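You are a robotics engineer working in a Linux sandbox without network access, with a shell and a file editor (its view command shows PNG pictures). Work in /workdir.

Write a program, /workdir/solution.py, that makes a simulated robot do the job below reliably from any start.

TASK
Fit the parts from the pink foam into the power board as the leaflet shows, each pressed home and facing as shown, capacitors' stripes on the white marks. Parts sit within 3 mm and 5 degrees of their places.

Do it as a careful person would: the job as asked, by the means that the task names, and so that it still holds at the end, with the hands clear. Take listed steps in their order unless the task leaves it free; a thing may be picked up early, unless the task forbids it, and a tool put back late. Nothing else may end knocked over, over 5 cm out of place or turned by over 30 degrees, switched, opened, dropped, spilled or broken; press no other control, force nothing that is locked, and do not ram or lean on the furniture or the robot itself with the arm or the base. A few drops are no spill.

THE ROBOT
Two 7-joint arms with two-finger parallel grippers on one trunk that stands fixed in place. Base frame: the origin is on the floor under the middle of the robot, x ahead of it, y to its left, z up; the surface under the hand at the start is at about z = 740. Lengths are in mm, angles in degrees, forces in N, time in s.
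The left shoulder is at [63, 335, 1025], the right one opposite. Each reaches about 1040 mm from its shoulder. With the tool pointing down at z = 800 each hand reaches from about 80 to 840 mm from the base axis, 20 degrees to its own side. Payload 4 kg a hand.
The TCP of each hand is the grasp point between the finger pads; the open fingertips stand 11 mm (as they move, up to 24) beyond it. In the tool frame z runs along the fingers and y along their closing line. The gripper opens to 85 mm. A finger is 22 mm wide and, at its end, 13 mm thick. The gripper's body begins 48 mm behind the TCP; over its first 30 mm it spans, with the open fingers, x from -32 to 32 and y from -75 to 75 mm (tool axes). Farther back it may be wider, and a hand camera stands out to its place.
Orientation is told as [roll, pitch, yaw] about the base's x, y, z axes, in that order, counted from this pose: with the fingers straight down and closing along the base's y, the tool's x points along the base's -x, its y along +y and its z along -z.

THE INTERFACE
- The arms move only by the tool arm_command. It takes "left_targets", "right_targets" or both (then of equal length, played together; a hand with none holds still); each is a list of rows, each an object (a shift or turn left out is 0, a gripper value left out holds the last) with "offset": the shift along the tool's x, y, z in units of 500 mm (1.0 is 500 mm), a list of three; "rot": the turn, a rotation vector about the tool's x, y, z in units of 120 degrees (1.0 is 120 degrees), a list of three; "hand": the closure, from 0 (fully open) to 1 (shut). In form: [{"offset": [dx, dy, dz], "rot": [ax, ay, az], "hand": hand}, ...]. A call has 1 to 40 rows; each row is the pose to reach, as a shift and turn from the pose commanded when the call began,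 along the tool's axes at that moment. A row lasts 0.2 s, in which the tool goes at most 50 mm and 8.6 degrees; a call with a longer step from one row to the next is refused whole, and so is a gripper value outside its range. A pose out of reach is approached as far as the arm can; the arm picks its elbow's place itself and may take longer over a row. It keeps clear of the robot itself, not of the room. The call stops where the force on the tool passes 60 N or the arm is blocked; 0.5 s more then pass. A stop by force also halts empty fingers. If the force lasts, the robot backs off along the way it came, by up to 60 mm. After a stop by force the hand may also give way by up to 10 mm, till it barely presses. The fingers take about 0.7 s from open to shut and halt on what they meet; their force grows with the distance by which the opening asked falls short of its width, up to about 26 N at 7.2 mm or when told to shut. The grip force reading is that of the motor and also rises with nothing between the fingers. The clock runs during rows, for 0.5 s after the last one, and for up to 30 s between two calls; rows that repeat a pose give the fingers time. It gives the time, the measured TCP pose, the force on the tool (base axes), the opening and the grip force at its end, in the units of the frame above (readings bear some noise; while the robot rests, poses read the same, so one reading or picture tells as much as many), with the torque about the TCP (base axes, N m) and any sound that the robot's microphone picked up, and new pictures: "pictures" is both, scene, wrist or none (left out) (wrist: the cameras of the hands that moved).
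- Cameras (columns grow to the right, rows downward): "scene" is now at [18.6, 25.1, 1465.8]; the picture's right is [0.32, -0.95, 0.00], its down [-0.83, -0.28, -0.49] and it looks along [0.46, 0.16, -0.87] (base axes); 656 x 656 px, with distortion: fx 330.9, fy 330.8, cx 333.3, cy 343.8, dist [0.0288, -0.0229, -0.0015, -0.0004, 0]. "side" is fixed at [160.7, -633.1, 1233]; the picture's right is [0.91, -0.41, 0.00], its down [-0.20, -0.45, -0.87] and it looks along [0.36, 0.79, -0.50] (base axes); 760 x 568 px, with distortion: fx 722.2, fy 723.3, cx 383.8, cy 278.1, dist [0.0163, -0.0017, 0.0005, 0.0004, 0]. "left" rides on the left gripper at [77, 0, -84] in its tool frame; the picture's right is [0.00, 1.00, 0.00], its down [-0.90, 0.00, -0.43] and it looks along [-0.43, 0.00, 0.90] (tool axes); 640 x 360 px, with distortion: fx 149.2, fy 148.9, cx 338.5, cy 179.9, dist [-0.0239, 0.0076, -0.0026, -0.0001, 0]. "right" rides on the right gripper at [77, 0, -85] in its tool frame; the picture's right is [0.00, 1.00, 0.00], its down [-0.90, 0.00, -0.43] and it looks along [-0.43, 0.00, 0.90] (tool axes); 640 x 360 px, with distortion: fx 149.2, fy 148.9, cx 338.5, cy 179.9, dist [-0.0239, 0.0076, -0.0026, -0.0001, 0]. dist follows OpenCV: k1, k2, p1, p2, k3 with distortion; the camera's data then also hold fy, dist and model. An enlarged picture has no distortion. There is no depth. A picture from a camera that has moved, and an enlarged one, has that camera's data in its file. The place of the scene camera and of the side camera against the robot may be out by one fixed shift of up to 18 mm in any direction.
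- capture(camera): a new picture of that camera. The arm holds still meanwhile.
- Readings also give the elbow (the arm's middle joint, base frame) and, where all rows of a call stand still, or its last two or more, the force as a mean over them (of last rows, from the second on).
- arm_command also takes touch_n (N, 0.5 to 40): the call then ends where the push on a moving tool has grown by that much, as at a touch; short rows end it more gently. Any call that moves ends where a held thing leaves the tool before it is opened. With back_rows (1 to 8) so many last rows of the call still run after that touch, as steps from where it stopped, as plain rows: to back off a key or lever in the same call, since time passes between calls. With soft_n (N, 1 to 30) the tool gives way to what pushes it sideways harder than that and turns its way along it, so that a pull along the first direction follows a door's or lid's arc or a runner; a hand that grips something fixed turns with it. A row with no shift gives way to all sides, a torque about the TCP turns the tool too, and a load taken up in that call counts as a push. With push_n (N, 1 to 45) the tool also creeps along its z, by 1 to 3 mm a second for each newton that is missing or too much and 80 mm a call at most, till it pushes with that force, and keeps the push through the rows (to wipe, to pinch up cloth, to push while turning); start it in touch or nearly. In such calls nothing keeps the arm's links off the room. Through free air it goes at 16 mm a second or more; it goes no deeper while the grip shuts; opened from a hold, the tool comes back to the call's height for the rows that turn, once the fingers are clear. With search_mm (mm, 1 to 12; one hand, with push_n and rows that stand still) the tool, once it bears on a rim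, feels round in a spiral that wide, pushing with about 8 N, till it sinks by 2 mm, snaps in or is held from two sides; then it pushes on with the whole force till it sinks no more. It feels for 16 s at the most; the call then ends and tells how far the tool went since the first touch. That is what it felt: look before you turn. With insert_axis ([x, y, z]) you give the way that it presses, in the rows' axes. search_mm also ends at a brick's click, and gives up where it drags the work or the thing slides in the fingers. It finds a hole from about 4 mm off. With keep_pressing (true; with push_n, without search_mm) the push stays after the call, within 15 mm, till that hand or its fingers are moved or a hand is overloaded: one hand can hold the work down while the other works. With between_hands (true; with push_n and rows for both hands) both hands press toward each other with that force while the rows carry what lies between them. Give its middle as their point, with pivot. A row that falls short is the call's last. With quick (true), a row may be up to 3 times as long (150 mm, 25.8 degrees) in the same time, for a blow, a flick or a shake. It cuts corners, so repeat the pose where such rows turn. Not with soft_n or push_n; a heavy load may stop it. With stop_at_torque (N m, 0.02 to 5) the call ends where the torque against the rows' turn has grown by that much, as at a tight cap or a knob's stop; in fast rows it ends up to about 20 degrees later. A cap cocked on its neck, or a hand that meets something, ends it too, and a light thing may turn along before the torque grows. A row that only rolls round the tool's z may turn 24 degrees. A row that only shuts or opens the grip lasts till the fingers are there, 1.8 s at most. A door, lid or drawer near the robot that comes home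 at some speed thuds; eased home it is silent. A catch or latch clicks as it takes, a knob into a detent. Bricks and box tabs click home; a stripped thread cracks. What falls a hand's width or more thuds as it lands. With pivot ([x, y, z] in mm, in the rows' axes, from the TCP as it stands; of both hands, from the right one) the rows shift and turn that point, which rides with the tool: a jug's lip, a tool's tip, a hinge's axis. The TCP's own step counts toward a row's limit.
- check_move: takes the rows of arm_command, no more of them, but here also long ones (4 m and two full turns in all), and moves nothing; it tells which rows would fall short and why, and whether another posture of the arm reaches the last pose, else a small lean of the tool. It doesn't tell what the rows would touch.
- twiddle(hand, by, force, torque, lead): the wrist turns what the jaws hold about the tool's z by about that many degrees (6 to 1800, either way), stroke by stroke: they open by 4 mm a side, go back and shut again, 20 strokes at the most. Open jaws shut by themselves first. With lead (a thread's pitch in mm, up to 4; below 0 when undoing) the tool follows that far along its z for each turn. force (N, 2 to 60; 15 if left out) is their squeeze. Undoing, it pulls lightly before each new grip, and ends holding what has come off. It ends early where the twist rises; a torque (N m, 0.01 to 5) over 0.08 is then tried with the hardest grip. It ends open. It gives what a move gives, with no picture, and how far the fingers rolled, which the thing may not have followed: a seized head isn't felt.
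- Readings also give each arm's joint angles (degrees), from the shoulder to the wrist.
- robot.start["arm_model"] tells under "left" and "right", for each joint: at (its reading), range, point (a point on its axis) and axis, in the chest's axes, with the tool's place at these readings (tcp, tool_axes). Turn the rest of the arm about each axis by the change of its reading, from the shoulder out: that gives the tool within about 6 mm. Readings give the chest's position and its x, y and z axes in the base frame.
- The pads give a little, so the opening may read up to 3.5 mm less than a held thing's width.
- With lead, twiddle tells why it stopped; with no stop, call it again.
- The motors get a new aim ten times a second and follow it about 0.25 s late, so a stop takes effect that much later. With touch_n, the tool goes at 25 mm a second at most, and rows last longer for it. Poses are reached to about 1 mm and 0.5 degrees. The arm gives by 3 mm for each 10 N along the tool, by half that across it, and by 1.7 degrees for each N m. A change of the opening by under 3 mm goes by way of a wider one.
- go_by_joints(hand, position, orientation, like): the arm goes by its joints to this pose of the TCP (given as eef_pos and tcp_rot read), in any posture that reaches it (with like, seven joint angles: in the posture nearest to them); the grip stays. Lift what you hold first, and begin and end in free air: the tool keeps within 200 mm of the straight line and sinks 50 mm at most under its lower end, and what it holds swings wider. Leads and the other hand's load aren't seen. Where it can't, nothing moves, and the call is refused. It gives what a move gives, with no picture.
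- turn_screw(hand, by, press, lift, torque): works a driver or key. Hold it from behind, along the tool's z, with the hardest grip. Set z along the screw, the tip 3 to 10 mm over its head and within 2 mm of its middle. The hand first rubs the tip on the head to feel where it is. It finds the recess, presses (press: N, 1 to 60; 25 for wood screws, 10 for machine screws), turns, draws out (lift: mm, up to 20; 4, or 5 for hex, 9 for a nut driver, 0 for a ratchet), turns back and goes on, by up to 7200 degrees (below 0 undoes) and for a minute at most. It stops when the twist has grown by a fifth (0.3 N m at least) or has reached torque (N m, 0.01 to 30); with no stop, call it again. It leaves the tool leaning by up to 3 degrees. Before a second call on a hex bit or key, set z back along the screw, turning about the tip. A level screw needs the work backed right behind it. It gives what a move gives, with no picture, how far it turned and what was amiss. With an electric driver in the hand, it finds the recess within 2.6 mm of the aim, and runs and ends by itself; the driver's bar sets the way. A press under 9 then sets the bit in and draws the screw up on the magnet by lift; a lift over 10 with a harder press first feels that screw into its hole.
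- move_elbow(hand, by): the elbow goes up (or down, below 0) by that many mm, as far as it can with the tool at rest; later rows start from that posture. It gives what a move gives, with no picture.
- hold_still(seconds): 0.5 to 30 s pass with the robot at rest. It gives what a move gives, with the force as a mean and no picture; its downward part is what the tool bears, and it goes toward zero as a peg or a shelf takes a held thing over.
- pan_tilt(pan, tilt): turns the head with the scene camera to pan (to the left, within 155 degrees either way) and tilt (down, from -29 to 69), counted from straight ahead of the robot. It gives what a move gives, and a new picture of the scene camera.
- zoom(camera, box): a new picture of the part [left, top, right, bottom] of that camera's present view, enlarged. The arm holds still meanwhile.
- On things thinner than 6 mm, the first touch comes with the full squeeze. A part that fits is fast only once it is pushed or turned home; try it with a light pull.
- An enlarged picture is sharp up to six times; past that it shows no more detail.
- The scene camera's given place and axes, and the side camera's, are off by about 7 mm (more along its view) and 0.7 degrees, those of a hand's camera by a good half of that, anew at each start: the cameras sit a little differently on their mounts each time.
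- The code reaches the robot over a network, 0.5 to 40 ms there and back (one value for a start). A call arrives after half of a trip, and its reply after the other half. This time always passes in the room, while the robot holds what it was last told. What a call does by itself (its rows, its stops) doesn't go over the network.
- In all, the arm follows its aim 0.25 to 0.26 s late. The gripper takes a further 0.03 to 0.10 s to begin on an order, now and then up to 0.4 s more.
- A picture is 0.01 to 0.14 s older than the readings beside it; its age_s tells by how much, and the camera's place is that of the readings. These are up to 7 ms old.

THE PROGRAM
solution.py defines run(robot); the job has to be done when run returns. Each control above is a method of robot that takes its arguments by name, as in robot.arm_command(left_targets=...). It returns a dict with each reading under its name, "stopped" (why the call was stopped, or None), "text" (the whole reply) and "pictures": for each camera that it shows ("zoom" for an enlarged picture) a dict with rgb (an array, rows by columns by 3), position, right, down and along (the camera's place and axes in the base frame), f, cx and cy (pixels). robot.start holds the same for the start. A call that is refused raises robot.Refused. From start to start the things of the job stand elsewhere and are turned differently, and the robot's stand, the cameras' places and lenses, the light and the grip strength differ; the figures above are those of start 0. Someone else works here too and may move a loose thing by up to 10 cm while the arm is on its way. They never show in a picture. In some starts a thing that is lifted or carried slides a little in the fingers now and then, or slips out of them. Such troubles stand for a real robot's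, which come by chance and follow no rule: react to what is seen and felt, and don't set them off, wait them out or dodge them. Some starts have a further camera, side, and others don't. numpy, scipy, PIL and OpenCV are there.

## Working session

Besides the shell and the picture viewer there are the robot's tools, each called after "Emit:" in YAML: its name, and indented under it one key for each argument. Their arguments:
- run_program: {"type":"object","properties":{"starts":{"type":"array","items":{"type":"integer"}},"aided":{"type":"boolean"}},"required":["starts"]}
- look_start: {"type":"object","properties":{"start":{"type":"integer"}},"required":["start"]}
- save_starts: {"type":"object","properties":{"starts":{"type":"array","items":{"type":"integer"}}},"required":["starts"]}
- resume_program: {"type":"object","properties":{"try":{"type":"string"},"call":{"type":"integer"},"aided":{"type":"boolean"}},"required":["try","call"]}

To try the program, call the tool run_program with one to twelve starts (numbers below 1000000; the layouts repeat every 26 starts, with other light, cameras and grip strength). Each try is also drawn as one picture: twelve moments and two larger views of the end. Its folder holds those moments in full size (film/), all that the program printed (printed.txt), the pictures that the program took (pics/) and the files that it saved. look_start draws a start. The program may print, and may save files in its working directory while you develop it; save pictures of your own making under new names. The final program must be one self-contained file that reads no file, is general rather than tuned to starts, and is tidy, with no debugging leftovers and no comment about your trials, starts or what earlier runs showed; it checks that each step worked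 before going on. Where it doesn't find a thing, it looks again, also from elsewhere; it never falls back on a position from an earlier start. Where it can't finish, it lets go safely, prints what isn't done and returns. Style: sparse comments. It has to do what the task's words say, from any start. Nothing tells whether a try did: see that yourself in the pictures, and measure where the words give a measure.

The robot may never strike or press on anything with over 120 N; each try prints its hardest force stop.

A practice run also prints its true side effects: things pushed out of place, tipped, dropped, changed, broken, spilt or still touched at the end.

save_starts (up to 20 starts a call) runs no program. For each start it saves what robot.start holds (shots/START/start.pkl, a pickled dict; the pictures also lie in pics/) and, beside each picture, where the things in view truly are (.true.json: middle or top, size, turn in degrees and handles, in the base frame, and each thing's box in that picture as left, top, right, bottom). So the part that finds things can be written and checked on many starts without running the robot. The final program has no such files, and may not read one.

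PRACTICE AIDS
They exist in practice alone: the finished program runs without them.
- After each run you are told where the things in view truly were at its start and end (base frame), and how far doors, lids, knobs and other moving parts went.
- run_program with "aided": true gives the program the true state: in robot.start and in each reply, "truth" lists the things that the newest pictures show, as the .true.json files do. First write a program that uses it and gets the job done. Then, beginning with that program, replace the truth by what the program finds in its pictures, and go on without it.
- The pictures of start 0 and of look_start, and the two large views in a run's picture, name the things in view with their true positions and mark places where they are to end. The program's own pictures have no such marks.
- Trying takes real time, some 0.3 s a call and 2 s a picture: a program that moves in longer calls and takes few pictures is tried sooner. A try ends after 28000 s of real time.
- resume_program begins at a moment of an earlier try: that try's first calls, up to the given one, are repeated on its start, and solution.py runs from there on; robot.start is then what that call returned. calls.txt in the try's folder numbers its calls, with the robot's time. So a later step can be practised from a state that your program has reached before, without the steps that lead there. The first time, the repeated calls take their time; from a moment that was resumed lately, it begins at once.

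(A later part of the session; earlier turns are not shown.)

View /workdir/pics/side0.png

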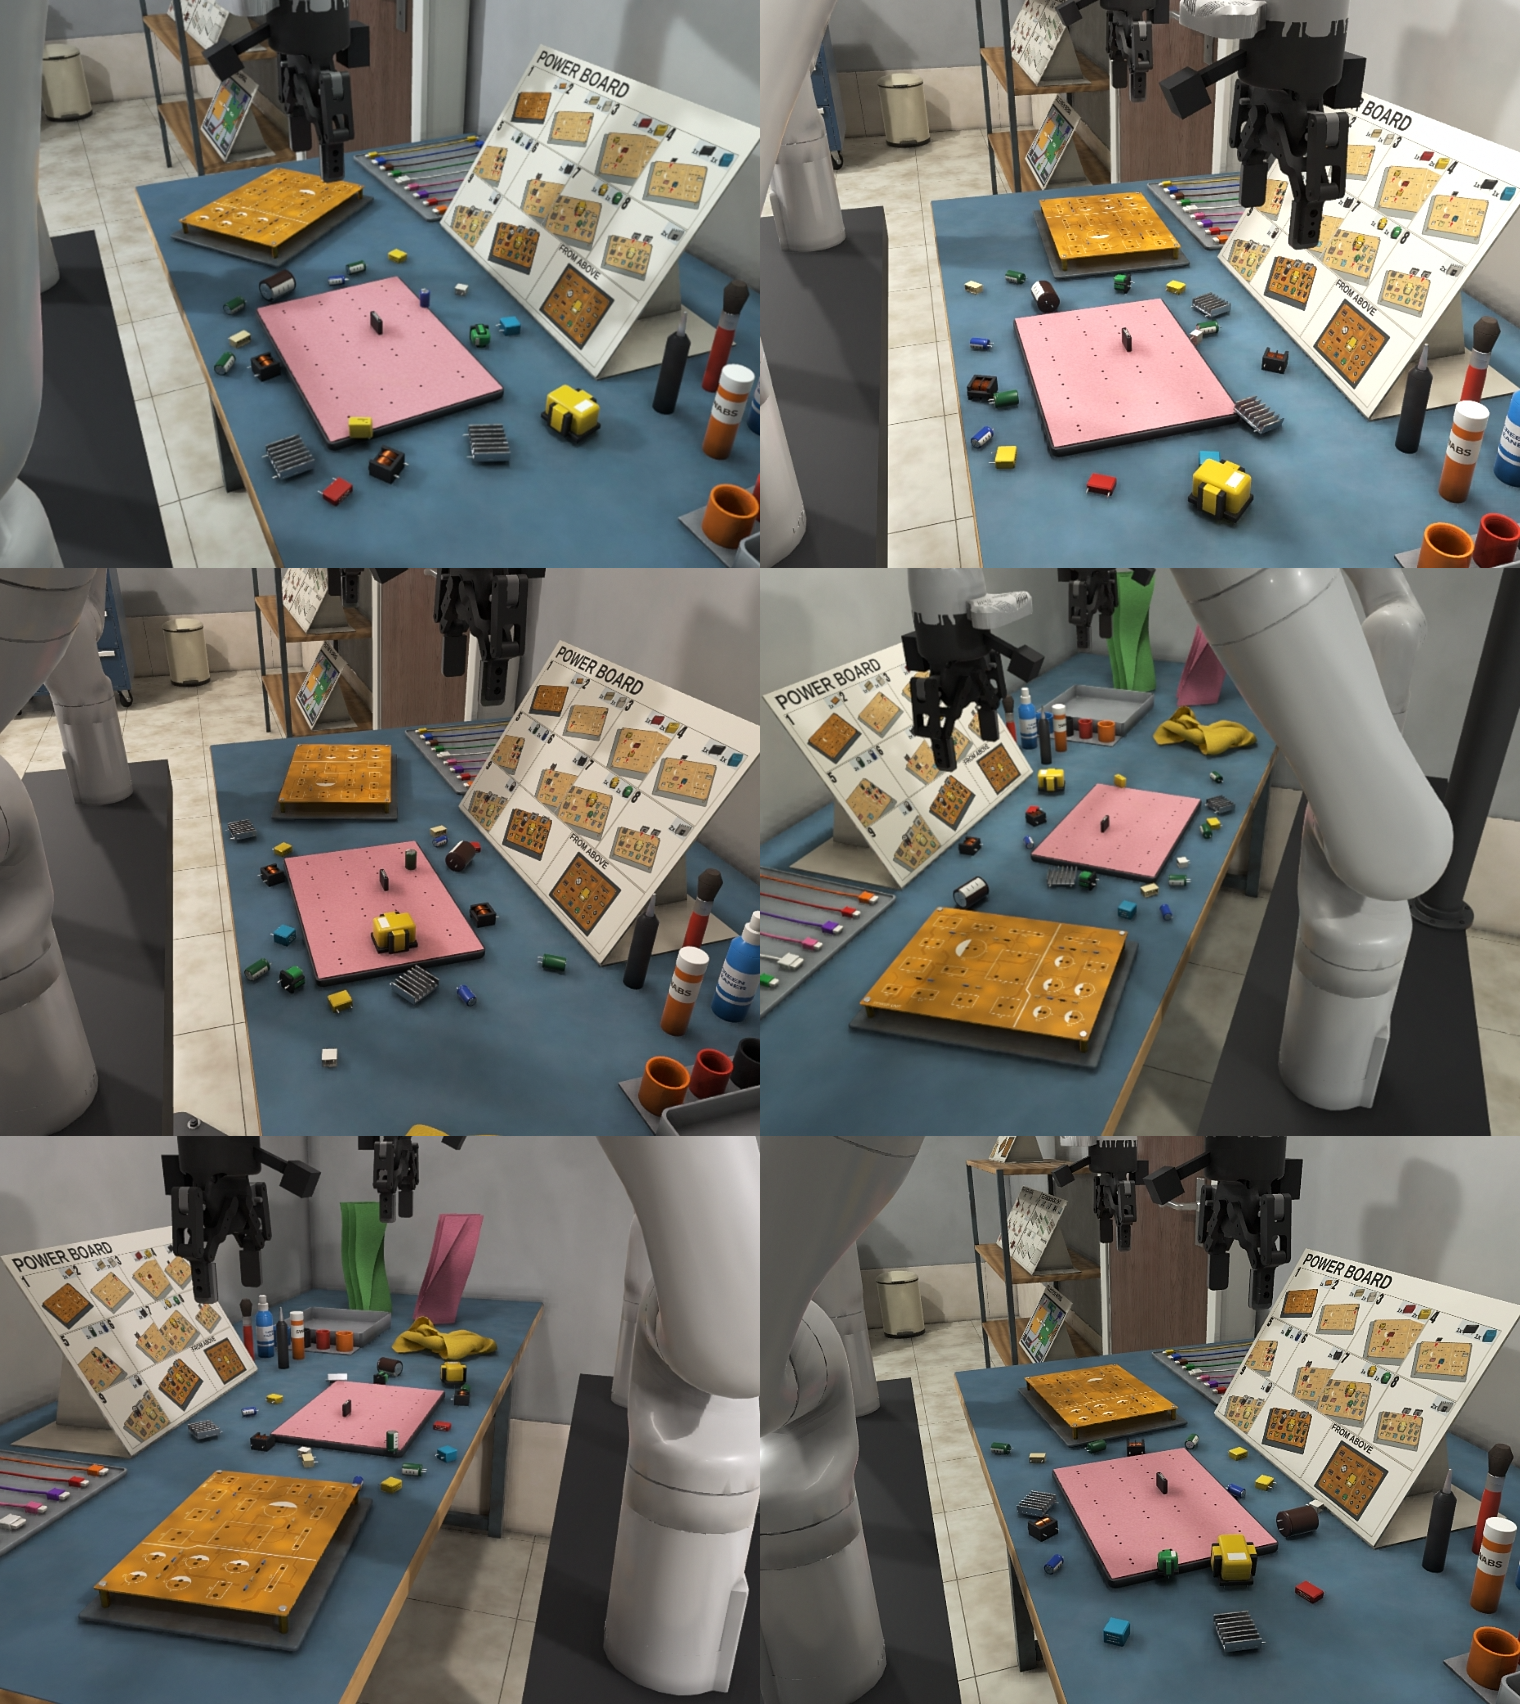

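View /workdir/runs/004_start1/pics/001_zoom.png

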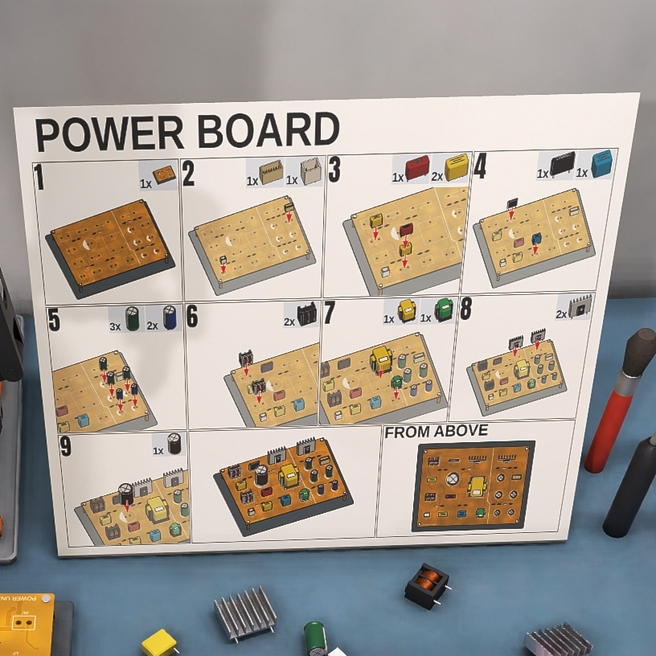

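```bash
cd /workdir; python3 - <<'E'
import cv2,numpy as np
ims=[cv2.imread(f'runs/004_start1/pics/00{i}_zoom.png') for i in (2,3,4,5)]
print([i.shape for i in ims])
cv2.imwrite('pics/a.png',np.vstack([np.hstack(ims[:2]),np.hstack(ims[2:])]))
ims=[cv2.imread(f'runs/004_start1/pics/00{i}_zoom.png') for i in (6,7)]
cv2.imwrite('pics/b.png',np.hstack(ims))
E
cat runs/004_start1/printed.txt | head -c 1000
```

```text
[(656, 656, 3), (656, 656, 3), (656, 656, 3), (656, 656, 3)]
{'position': array([  15.3,   -4. , 1459.8]), 'right': array([-0.0555, -0.9985,  0.    ]), 'down': array([-0.9065,  0.0504, -0.4191]), 'along': array([ 0.4185, -0.0232, -0.9079]), 'f': 1679.6, 'cx': 812.3, 'cy': 627.4, 'age_s': 0.11} (656, 656, 3)
4.72 times; it has an f, cx and cy of its own
[{'name': 'bare power board', 'centre': [507.0, 209.0, 755.0], 'size': [274.0, 204.0, 30.0], 'yaw': 87.0, 'tilt': 0, 'foot_top_z': [740.0, 770.0]}, {'name': 'mains connector', 'centre': [531.0, -140.0, 747.0], 'size': [14.0, 10.0, 19.0], 'yaw': -141.0, 'tilt': 90, 'foot_top_z': [740.0, 754.0]}, {'name': 'output connector', 'centre': [288.0, 83.0, 745.0], 'size': [22.0, 10.0, 19.0], 'yaw': 129.0, 'tilt': 90, 'foot_top_z': [740.0, 750.0]}, {'name': 'mains capacitor', 'centre': [553.0, -2.0, 745.0], 'size': [22.0, 11.0, 24.0], 'yaw': 128.0, 'tilt': 90, 'foot_top_z': [740.0, 751.0]}, {'name': 'mains capacitor', 'centre': [278.0, -294.0, 745.0], 'size': [22.0, 11.0, 24.0], 'yaw': 75.0, 'tilt': 90, 'foo
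```

View /workdir/pics/a.png

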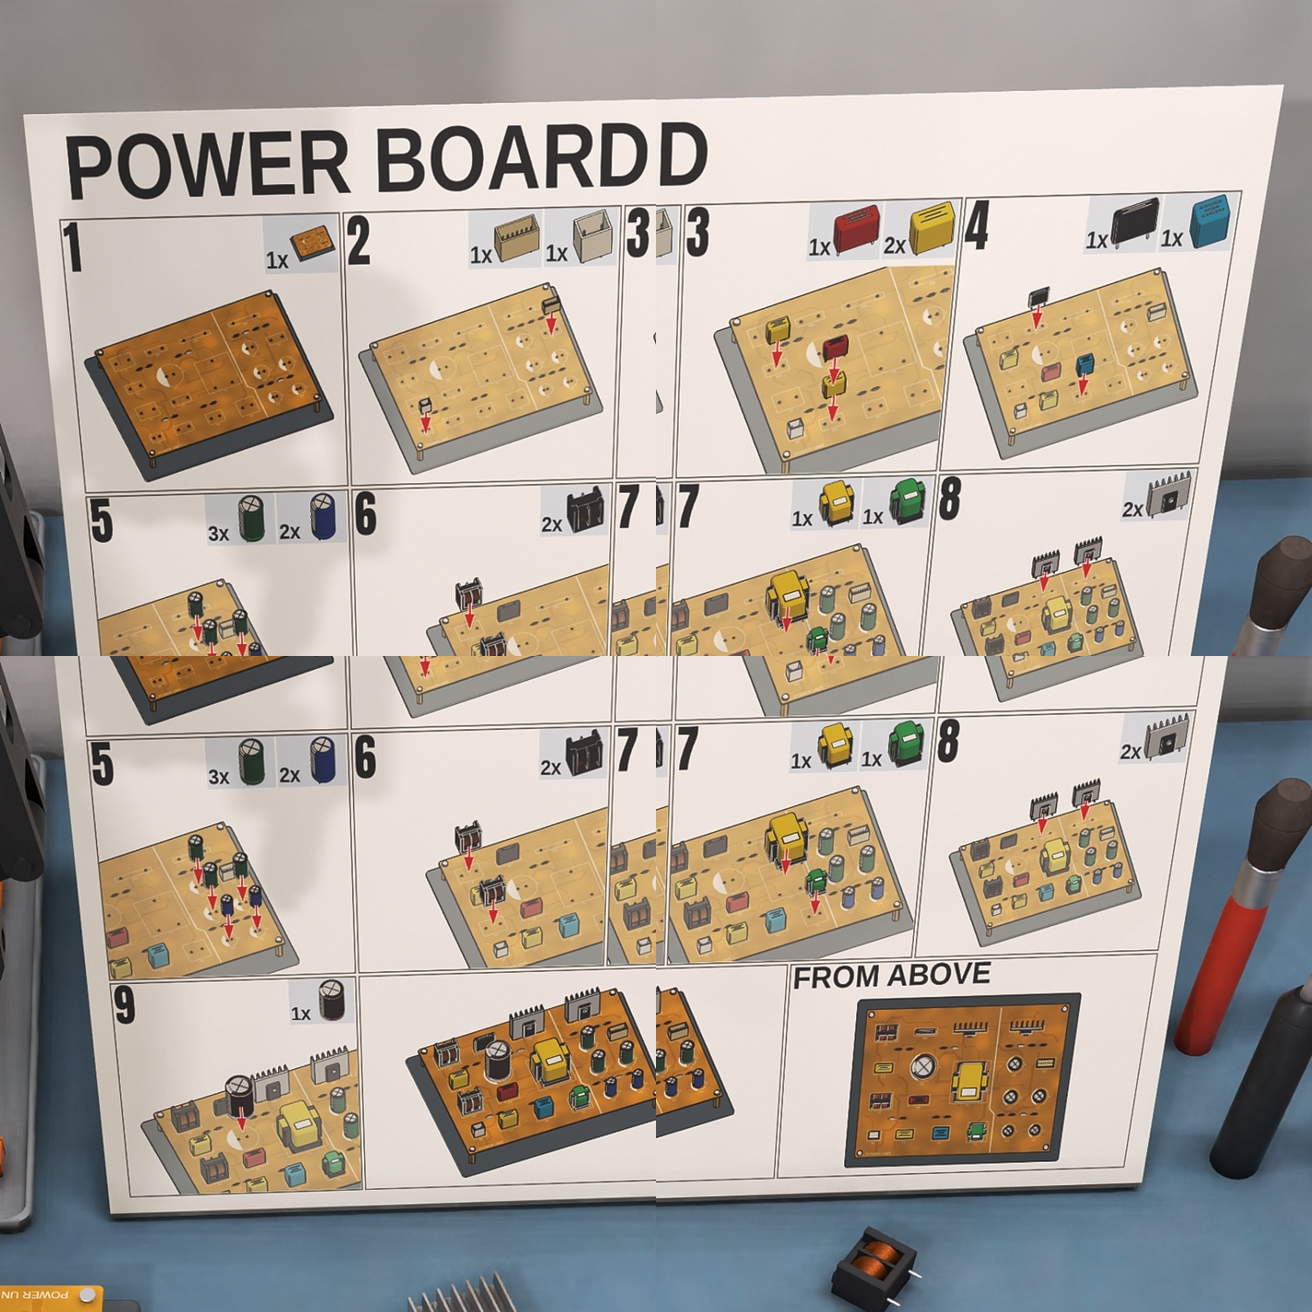

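View /workdir/pics/b.png

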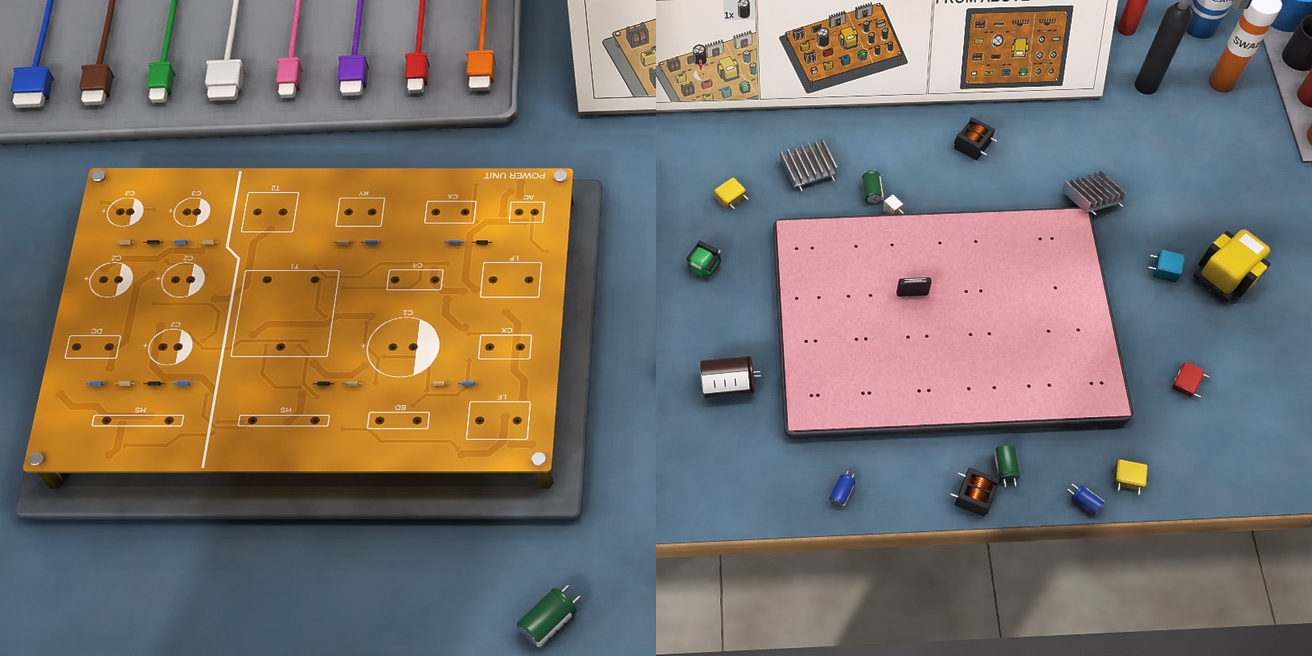

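```bash
cd /workdir; cat > solution.py <<'E'
import time, os, pickle
import numpy as np
from scipy.spatial.transform import Rotation as Rot
R0=np.diag([-1.,1,-1])
def rpy(r): return Rot.from_euler('xyz',r,degrees=True).as_matrix()@R0
class B:
    def __init__(s,robot):
        s.r=robot; s.last=robot.start; s.log=[]
    def pose(s,h): return np.array(s.last[h+'_eef_pos']),rpy(s.last[h+'_tcp_rot'])
    def move(s,h,p,R,hand=None,**kw):
        p0,Ra=s.pose(h)
        d=Ra.T@(np.array(p)-p0); w=Rot.from_matrix(Ra.T@R).as_rotvec(degrees=True)
        n=max(1,int(np.ceil(max(np.linalg.norm(d)/45,np.linalg.norm(w)/8))))
        rows=[{'offset':list(d*k/n/500),'rot':list(w*k/n/120)} for k in range(1,n+1)]
        if hand is not None:
            for r in rows: r['hand']=hand
        t=time.time()
        s.last=s.r.arm_command(**{h+'_targets':rows},**kw)
        print('move',h,n,'rows %.2fs'%(time.time()-t),np.round(s.pose(h)[0]-p,1),s.last[h+'_tcp_rot'],s.last['stopped'],s.last['clock'])
    def zoom(s,h,P,half):
        t=time.time()
        r=s.r.zoom(camera=h,box=P)
        print('zoom %.2fs'%(time.time()-t),r['text'],list(r.keys()),{k:v for k,v in r['pictures']['zoom'].items() if k!='rgb'},r['pictures']['zoom']['rgb'].shape)
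def run(robot):
    print(os.getcwd(),time.time())
    b=B(robot)
    b.move('left',[507,209,900],rpy([0,0,0]),pictures='wrist')
    print(b.last['text'])
    print([t['name'] for t in b.last.get('truth',[])])
    b.move('left',[507,209,900],rpy([0,0,0]))
    b.zoom('left',[220,30,460,240],0)
    b.zoom('left',[285,90,391,150],0)
    b.zoom('left',[285,90,345,150],0)
    b.move('left',[480,209,900],rpy([0,25,0]),pictures='wrist')
    b.zoom('left',[220,100,460,260],0)
    b.move('left',[480,209,900],rpy([0,25,0]),hand=1.0,pictures='wrist')
    b.zoom('left',[285,160,391,220],0)
    b.move('right',[464,-358,850],rpy([0,0,0]),pictures='wrist')
    print([t['name'] for t in b.last.get('truth',[])])
    b.zoom('right',[285,130,391,190],0)
    t=time.time(); r=robot.capture(camera='right'); print(time.time()-t, list(r.keys()))
    t=time.time(); r=robot.capture(camera='scene'); print(time.time()-t)
    t=time.time(); r=robot.zoom(camera='scene',box=[200,200,300,300]); print(time.time()-t)
    t=time.time(); r=robot.check_move(right_targets=[{'offset':[0.5,0,0],'rot':[0,0.4,0]},{'offset':[-1.5,0,0],'rot':[0,0.4,0]}]); print(time.time()-t, r)
    t=time.time(); r=robot.hold_still(seconds=10); print(time.time()-t,r['text'])
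    print(time.time())
E
```

```text
(no output)
```

Emit:
run_program:
  starts: [1,27,53]
  aided: true

```text
start 1: the program ran to its end; ended at 17 s after 16 calls; force stops 0; side effects: none; picture: runs/005_start1/film.png
truly, at the start (base frame, mm): bare power board middle [507.0, 209.0, 755.0], turned 87.0 degrees; mains connector middle [531.0, -140.0, 747.0], turned -141.0 degrees; output connector middle [288.0, 83.0, 745.0], turned 129.0 degrees; mains capacitor middle [553.0, -2.0, 745.0], turned 128.0 degrees; mains capacitor middle [278.0, -294.0, 745.0], turned 75.0 degrees; film capacitor middle [358.0, -359.0, 744.0], turned 148.0 degrees; relay middle [464.0, -358.0, 747.0], turned 160.0 degrees; rectifier middle [443.0, -145.0, 760.0], turned -90.0 degrees; electrolytic capacitor middle [264.0, -256.0, 747.0], turned 136.0 degrees; electrolytic capacitor middle [281.0, -77.0, 746.0], turned 62.0 degrees; electrolytic capacitor middle [557.0, -122.0, 748.0], turned 92.0 degrees; electrolytic capacitor middle [290.0, -202.0, 748.0], turned -89.0 degrees; electrolytic capacitor middle [347.0, 90.0, 748.0], turned 46.0 degrees; line choke middle [600.0, -218.0, 749.0], turned -38.0 degrees; line choke middle [272.0, -174.0, 749.0], turned 154.0 degrees; standby transformer middle [487.0, 23.0, 751.0], turned 56.0 degrees
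truly, at the end (base frame, mm): bare power board middle [507.0, 209.0, 755.0], turned 87.0 degrees; mains connector middle [531.0, -140.0, 747.0], turned -141.0 degrees; output connector middle [288.0, 83.0, 745.0], turned 129.0 degrees; mains capacitor middle [553.0, -2.0, 745.0], turned 128.0 degrees; mains capacitor middle [278.0, -294.0, 745.0], turned 75.0 degrees; film capacitor middle [358.0, -359.0, 744.0], turned 148.0 degrees; relay middle [464.0, -358.0, 747.0], turned 160.0 degrees; rectifier middle [443.0, -145.0, 760.0], turned -90.0 degrees; electrolytic capacitor middle [264.0, -256.0, 747.0], turned 136.0 degrees; electrolytic capacitor middle [281.0, -77.0, 746.0], turned 62.0 degrees; electrolytic capacitor middle [557.0, -122.0, 748.0], turned 92.0 degrees; electrolytic capacitor middle [290.0, -202.0, 748.0], turned -89.0 degrees; electrolytic capacitor middle [347.0, 90.0, 748.0], turned 46.0 degrees; line choke middle [600.0, -218.0, 749.0], turned -38.0 degrees; line choke middle [272.0, -174.0, 749.0], turned 154.0 degrees; standby transformer middle [487.0, 23.0, 751.0], turned 56.0 degrees
 75.0, 'tilt': 90, 'foot_top_z': [740.0, 751.0]}, {'name': 'film capacitor', 'centre': [358.0, -359.0, 744.0], 'size': [24.0, 9.0, 23.0], 'yaw': 148.0, 'tilt': 90, 'foot_top_z': [740.0, 749.0]}, {'name': 'relay', 'centre': [464.0, -358.0, 747.0], 'size': [20.0, 15.0, 26.0], 'yaw': 160.0, 'tilt': 90, 'foot_top_z': [740.0, 755.0]}, {'name': 'rectifier', 'centre': [443.0, -145.0, 760.0], 'size': [26.0, 6.0, 26.0], 'yaw': -90.0, 'tilt': 0, 'foot_top_z': [747.0, 773.0]}, {'name': 'electrolytic capacitor', 'centre': [264.0, -256.0, 747.0], 'size': [13.0, 13.0, 27.0], 'yaw': 136.0, 'tilt': 90, 'foot_top_z': [738.0, 755.0]}, {'name': 'electrolytic capacitor', 'centre':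 [281.0, -77.0, 746.0], 'size': [13.0, 13.0, 27.0], 'yaw': 62.0, 'tilt': 90, 'foot_top_z': [739.0, 754.0]}, {'name': 'electrolytic capacitor', 'centre': [557.0, -122.0, 748.0], 'size': [16.0, 16.0, 31.0], 'yaw': 92.0, 'tilt': 90, 'foot_top_z': [739.0, 757.0]}, {'name': 'electrolytic capacitor', 'centre': [290.0, -202.0, 748.0], 'size': [16.0, 16.0, 31.0], 'yaw': -89.0, 'tilt': 90, 'foot_top_z': [739.0, 757.0]}, {'name': 'electrolytic capacitor', 'centre': [347.0, 90.0, 748.0], 'size': [16.0, 16.0, 31.0], 'yaw': 46.0, 'tilt': 90, 'foot_top_z': [739.0, 757.0]}, {'name': 'line choke', 'centre': [600.0, -218.0, 749.0], 'size': [26.0, 18.0, 31.0], 'yaw': -38.0, 'tilt': 90, 'foot_top_z': [740.0, 758.0]}, {'name': 'line choke', 'centre': [272.0, -174.0, 749.0], 'size': [26.0, 18.0, 31.0], 'yaw': 154.0, 'tilt': 90, 'foot_top_z': [740.0, 758.0]}, {'name': 'standby transformer', 'centre': [487.0, 23.0, 751.0], 'size': [23.0, 22.0, 26.0], 'yaw': 56.0, 'tilt': 90, 'foot_top_z': [740.0, 762.0]}], 'pictures': {}}
9.465351819992065 clock: 16.8
left_eef_pos: [480.2, 209.6, 899.9]
left_tcp_rot: [0.5, 25.1, 0.3]
left_ft_force: [0.3, 0.7, 0.5]
left_mean force: [-0.02, -0.05, -0.14]
left_wrist_torque: [0.01, 0.0, 0.01]
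left_width: 0.2
left_finger_force: 11.8
left_joint angles: [-2.5, 46.9, -28.8, 74.5, 11.6, 86.8, 154.2]
left_elbow: [365.9, 349.2, 1314.5]
right_eef_pos: [463.9, -356.5, 850.3]
right_tcp_rot: [0.0, 0.0, 0.1]
right_ft_force: [-0.5, -0.7, 0.4]
right_mean force: [0.01, 0.0, 0.0]
right_wrist_torque: [-0.03, -0.02, 0.02]
right_width: 84.9
right_finger_force: 0.1
right_joint angles: [39.2, 43.3, 67.6, 112.4, -47.9, 58.7, -128.8]
right_elbow: [296.3, -152.3, 1323.3]
chest position: [0.0, -0.1, 1024.8]
chest axes: [[1.0, 0.0, 0.0], [0.0, 1.0, 0.0], [0.0, 0.0, 1.0]]
head pan, tilt: [-3.2, 65.2]
1797841226.3912365

start 27: the program ran to its end; ended at 19 s after 16 calls; force stops 0; side effects: none; picture: runs/005_start27/film.png
truly, at the start (base frame, mm): bare power board middle [507.0, 209.0, 755.0], turned 87.0 degrees; mains connector middle [531.0, -140.0, 747.0], turned -141.0 degrees; output connector middle [288.0, 83.0, 745.0], turned 129.0 degrees; mains capacitor middle [553.0, -2.0, 745.0], turned 128.0 degrees; mains capacitor middle [278.0, -294.0, 745.0], turned 75.0 degrees; film capacitor middle [358.0, -359.0, 744.0], turned 148.0 degrees; relay middle [464.0, -358.0, 747.0], turned 160.0 degrees; rectifier middle [443.0, -145.0, 760.0], turned -90.0 degrees; electrolytic capacitor middle [264.0, -256.0, 747.0], turned 136.0 degrees; electrolytic capacitor middle [281.0, -77.0, 746.0], turned 62.0 degrees; electrolytic capacitor middle [557.0, -122.0, 748.0], turned 92.0 degrees; electrolytic capacitor middle [290.0, -202.0, 748.0], turned -89.0 degrees; electrolytic capacitor middle [347.0, 90.0, 748.0], turned 46.0 degrees; line choke middle [600.0, -218.0, 749.0], turned -38.0 degrees; line choke middle [272.0, -174.0, 749.0], turned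 154.0 degrees; standby transformer middle [487.0, 23.0, 751.0], turned 56.0 degrees
truly, at the end (base frame, mm): bare power board middle [507.0, 209.0, 755.0], turned 87.0 degrees; mains connector middle [531.0, -140.0, 747.0], turned -141.0 degrees; output connector middle [288.0, 83.0, 745.0], turned 129.0 degrees; mains capacitor middle [553.0, -2.0, 745.0], turned 128.0 degrees; mains capacitor middle [278.0, -294.0, 745.0], turned 75.0 degrees; film capacitor middle [358.0, -359.0, 744.0], turned 148.0 degrees; relay middle [464.0, -358.0, 747.0], turned 160.0 degrees; rectifier middle [443.0, -145.0, 760.0], turned -90.0 degrees; electrolytic capacitor middle [264.0, -256.0, 747.0], turned 136.0 degrees; electrolytic capacitor middle [281.0, -77.0, 746.0], turned 62.0 degrees; electrolytic capacitor middle [557.0, -122.0, 748.0], turned 92.0 degrees; electrolytic capacitor middle [290.0, -202.0, 748.0], turned -89.0 degrees; electrolytic capacitor middle [347.0, 90.0, 748.0], turned 46.0 degrees; line choke middle [600.0, -218.0, 749.0], turned -38.0 degrees; line choke middle [272.0, -174.0, 749.0], turned 154.0 degrees; standby transformer middle [487.0, 23.0, 751.0], turned 56.0 degrees
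75.0, 'tilt': 90, 'foot_top_z': [740.0, 751.0]}, {'name': 'film capacitor', 'centre': [358.0, -359.0, 744.0], 'size': [24.0, 9.0, 23.0], 'yaw': 148.0, 'tilt': 90, 'foot_top_z': [740.0, 749.0]}, {'name': 'relay', 'centre': [464.0, -358.0, 747.0], 'size': [20.0, 15.0, 26.0], 'yaw': 160.0, 'tilt': 90, 'foot_top_z': [740.0, 755.0]}, {'name': 'rectifier', 'centre': [443.0, -145.0, 760.0], 'size': [26.0, 6.0, 26.0], 'yaw': -90.0, 'tilt': 0, 'foot_top_z': [747.0, 773.0]}, {'name': 'electrolytic capacitor', 'centre': [264.0, -256.0, 747.0], 'size': [13.0, 13.0, 27.0], 'yaw': 136.0, 'tilt': 90, 'foot_top_z': [738.0, 755.0]}, {'name': 'electrolytic capacitor', 'centre': [281.0, -77.0, 746.0], 'size': [13.0, 13.0, 27.0], 'yaw': 62.0, 'tilt': 90, 'foot_top_z': [739.0, 754.0]}, {'name': 'electrolytic capacitor', 'centre': [557.0, -122.0, 748.0], 'size': [16.0, 16.0, 31.0], 'yaw': 92.0, 'tilt': 90, 'foot_top_z': [739.0, 757.0]}, {'name': 'electrolytic capacitor', 'centre': [290.0, -202.0, 748.0], 'size': [16.0, 16.0, 31.0], 'yaw': -89.0, 'tilt': 90, 'foot_top_z': [739.0, 757.0]}, {'name': 'electrolytic capacitor', 'centre': [347.0, 90.0, 748.0], 'size': [16.0, 16.0, 31.0], 'yaw': 46.0, 'tilt': 90, 'foot_top_z': [739.0, 757.0]}, {'name': 'line choke', 'centre': [600.0, -218.0, 749.0], 'size': [26.0, 18.0, 31.0], 'yaw': -38.0, 'tilt': 90, 'foot_top_z': [740.0, 758.0]}, {'name': 'line choke', 'centre': [272.0, -174.0, 749.0], 'size': [26.0, 18.0, 31.0], 'yaw': 154.0, 'tilt': 90, 'foot_top_z': [740.0, 758.0]}, {'name': 'standby transformer', 'centre': [487.0, 23.0, 751.0], 'size': [23.0, 22.0, 26.0], 'yaw': 56.0, 'tilt': 90, 'foot_top_z': [740.0, 762.0]}], 'pictures': {}}
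9.060038805007935 clock: 18.6
left_eef_pos: [479.8, 209.2, 898.8]
left_tcp_rot: [0.1, 25.2, 0.0]
left_ft_force: [0.5, 0.3, -0.4]
left_mean force: [-0.04, -0.01, 0.06]
left_wrist_torque: [-0.01, 0.02, -0.03]
left_width: 0.0
left_finger_force: 25.7
left_joint angles: [-1.4, 46.5, -26.3, 74.7, 9.9, 86.4, 155.9]
left_elbow: [367.2, 340.0, 1318.0]
right_eef_pos: [464.6, -357.4, 848.5]
right_tcp_rot: [0.0, -0.1, 0.0]
right_ft_force: [0.0, 0.0, -0.4]
right_mean force: [0.0, 0.09, -0.02]
right_wrist_torque: [-0.03, 0.0, 0.0]
right_width: 85.3
right_finger_force: 0.0
right_joint angles: [-43.1, 45.0, -61.9, 109.4, 48.3, 56.7, 138.6]
right_elbow: [267.6, -535.2, 1326.6]
chest position: [0.0, -0.1, 1024.9]
chest axes: [[1.0, 0.0, 0.0], [0.0, 1.0, 0.0], [0.0, 0.0, 1.0]]
head pan, tilt: [-1.6, 66.7]
1797841227.8247693

start 53: the program ran to its end; ended at 17 s after 16 calls; force stops 0; side effects: none; picture: runs/005_start53/film.png
truly, at the start (base frame, mm): bare power board middle [507.0, 209.0, 755.0], turned 87.0 degrees; mains connector middle [531.0, -140.0, 747.0], turned -141.0 degrees; output connector middle [288.0, 83.0, 745.0], turned 129.0 degrees; mains capacitor middle [553.0, -2.0, 745.0], turned 128.0 degrees; mains capacitor middle [278.0, -294.0, 745.0], turned 75.0 degrees; film capacitor middle [357.0, -359.0, 744.0], turned 147.0 degrees; relay middle [464.0, -358.0, 747.0], turned 160.0 degrees; rectifier middle [443.0, -145.0, 760.0], turned -90.0 degrees; electrolytic capacitor middle [264.0, -256.0, 747.0], turned 136.0 degrees; electrolytic capacitor middle [281.0, -78.0, 746.0], turned 62.0 degrees; electrolytic capacitor middle [557.0, -123.0, 748.0], turned 92.0 degrees; electrolytic capacitor middle [290.0, -202.0, 748.0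], turned -89.0 degrees; electrolytic capacitor middle [347.0, 90.0, 748.0], turned 46.0 degrees; line choke middle [600.0, -219.0, 749.0], turned -38.0 degrees; line choke middle [272.0, -174.0, 749.0], turned 154.0 degrees; standby transformer middle [487.0, 22.0, 751.0], turned 56.0 degrees
truly, at the end (base frame, mm): bare power board middle [507.0, 209.0, 755.0], turned 87.0 degrees; mains connector middle [531.0, -140.0, 747.0], turned -141.0 degrees; output connector middle [288.0, 83.0, 745.0], turned 129.0 degrees; mains capacitor middle [553.0, -2.0, 745.0], turned 128.0 degrees; mains capacitor middle [278.0, -294.0, 745.0], turned 75.0 degrees; film capacitor middle [357.0, -359.0, 744.0], turned 147.0 degrees; relay middle [464.0, -358.0, 747.0], turned 160.0 degrees; rectifier middle [443.0, -145.0, 760.0], turned -90.0 degrees; electrolytic capacitor middle [264.0, -256.0, 747.0], turned 136.0 degrees; electrolytic capacitor middle [281.0, -78.0, 746.0], turned 62.0 degrees; electrolytic capacitor middle [557.0, -123.0, 748.0], turned 92.0 degrees; electrolytic capacitor middle [290.0, -202.0, 748.0], turned -89.0 degrees; electrolytic capacitor middle [347.0, 90.0, 748.0], turned 46.0 degrees; line choke middle [600.0, -219.0, 749.0], turned -38.0 degrees; line choke middle [272.0, -174.0, 749.0], turned 154.0 degrees; standby transformer middle [487.0, 22.0, 751.0], turned 56.0 degrees
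': 75.0, 'tilt': 90, 'foot_top_z': [740.0, 751.0]}, {'name': 'film capacitor', 'centre': [357.0, -359.0, 744.0], 'size': [24.0, 9.0, 23.0], 'yaw': 147.0, 'tilt': 90, 'foot_top_z': [740.0, 749.0]}, {'name': 'relay', 'centre': [464.0, -358.0, 747.0], 'size': [20.0, 15.0, 26.0], 'yaw': 160.0, 'tilt': 90, 'foot_top_z': [740.0, 755.0]}, {'name': 'rectifier', 'centre': [443.0, -145.0, 760.0], 'size': [26.0, 6.0, 26.0], 'yaw': -90.0, 'tilt': 0, 'foot_top_z': [747.0, 773.0]}, {'name': 'electrolytic capacitor', 'centre': [264.0, -256.0, 747.0], 'size': [13.0, 13.0, 27.0], 'yaw': 136.0, 'tilt': 90, 'foot_top_z': [738.0, 755.0]}, {'name': 'electrolytic capacitor', 'centre': [281.0, -78.0, 746.0], 'size': [13.0, 13.0, 27.0], 'yaw': 62.0, 'tilt': 90, 'foot_top_z': [739.0, 754.0]}, {'name': 'electrolytic capacitor', 'centre': [557.0, -123.0, 748.0], 'size': [16.0, 16.0, 31.0], 'yaw': 92.0, 'tilt': 90, 'foot_top_z': [739.0, 757.0]}, {'name': 'electrolytic capacitor', 'centre': [290.0, -202.0, 748.0], 'size': [16.0, 16.0, 31.0], 'yaw': -89.0, 'tilt': 90, 'foot_top_z': [739.0, 757.0]}, {'name': 'electrolytic capacitor', 'centre': [347.0, 90.0, 748.0], 'size': [16.0, 16.0, 31.0], 'yaw': 46.0, 'tilt': 90, 'foot_top_z': [739.0, 757.0]}, {'name': 'line choke', 'centre': [600.0, -219.0, 749.0], 'size': [26.0, 18.0, 31.0], 'yaw': -38.0, 'tilt': 90, 'foot_top_z': [740.0, 758.0]}, {'name': 'line choke', 'centre': [272.0, -174.0, 749.0], 'size': [26.0, 18.0, 31.0], 'yaw': 154.0, 'tilt': 90, 'foot_top_z': [740.0, 758.0]}, {'name': 'standby transformer', 'centre': [487.0, 22.0, 751.0], 'size': [23.0, 22.0, 26.0], 'yaw': 56.0, 'tilt': 90, 'foot_top_z': [740.0, 762.0]}], 'pictures': {}}
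9.575074672698975 clock: 17.5
left_eef_pos: [480.5, 209.1, 899.9]
left_tcp_rot: [-0.1, 25.1, -0.1]
left_ft_force: [0.2, 0.2, -1.0]
left_mean force: [-0.02, -0.02, -0.06]
left_wrist_torque: [-0.01, 0.0, 0.02]
left_width: 0.2
left_finger_force: 16.1
left_joint angles: [2.6, 44.9, -18.1, 74.8, 4.9, 85.9, 160.3]
left_elbow: [356.2, 323.1, 1323.7]
right_eef_pos: [461.9, -356.3, 849.7]
right_tcp_rot: [0.0, 0.0, 0.0]
right_ft_force: [0.2, 0.2, 0.2]
right_mean force: [0.0, 0.05, 0.08]
right_wrist_torque: [0.01, -0.02, 0.0]
right_width: 85.4
right_finger_force: 0.1
right_joint angles: [-43.3, 44.9, -62.4, 109.7, 48.3, 56.9, 138.1]
right_elbow: [267.9, -533.2, 1327.2]
chest position: [0.0, 0.0, 1024.7]
chest axes: [[1.0, 0.0, 0.0], [0.0, 1.0, 0.0], [0.0, 0.0, 1.0]]
head pan, tilt: [-1.7, 63.7]
1797841227.4252615
```

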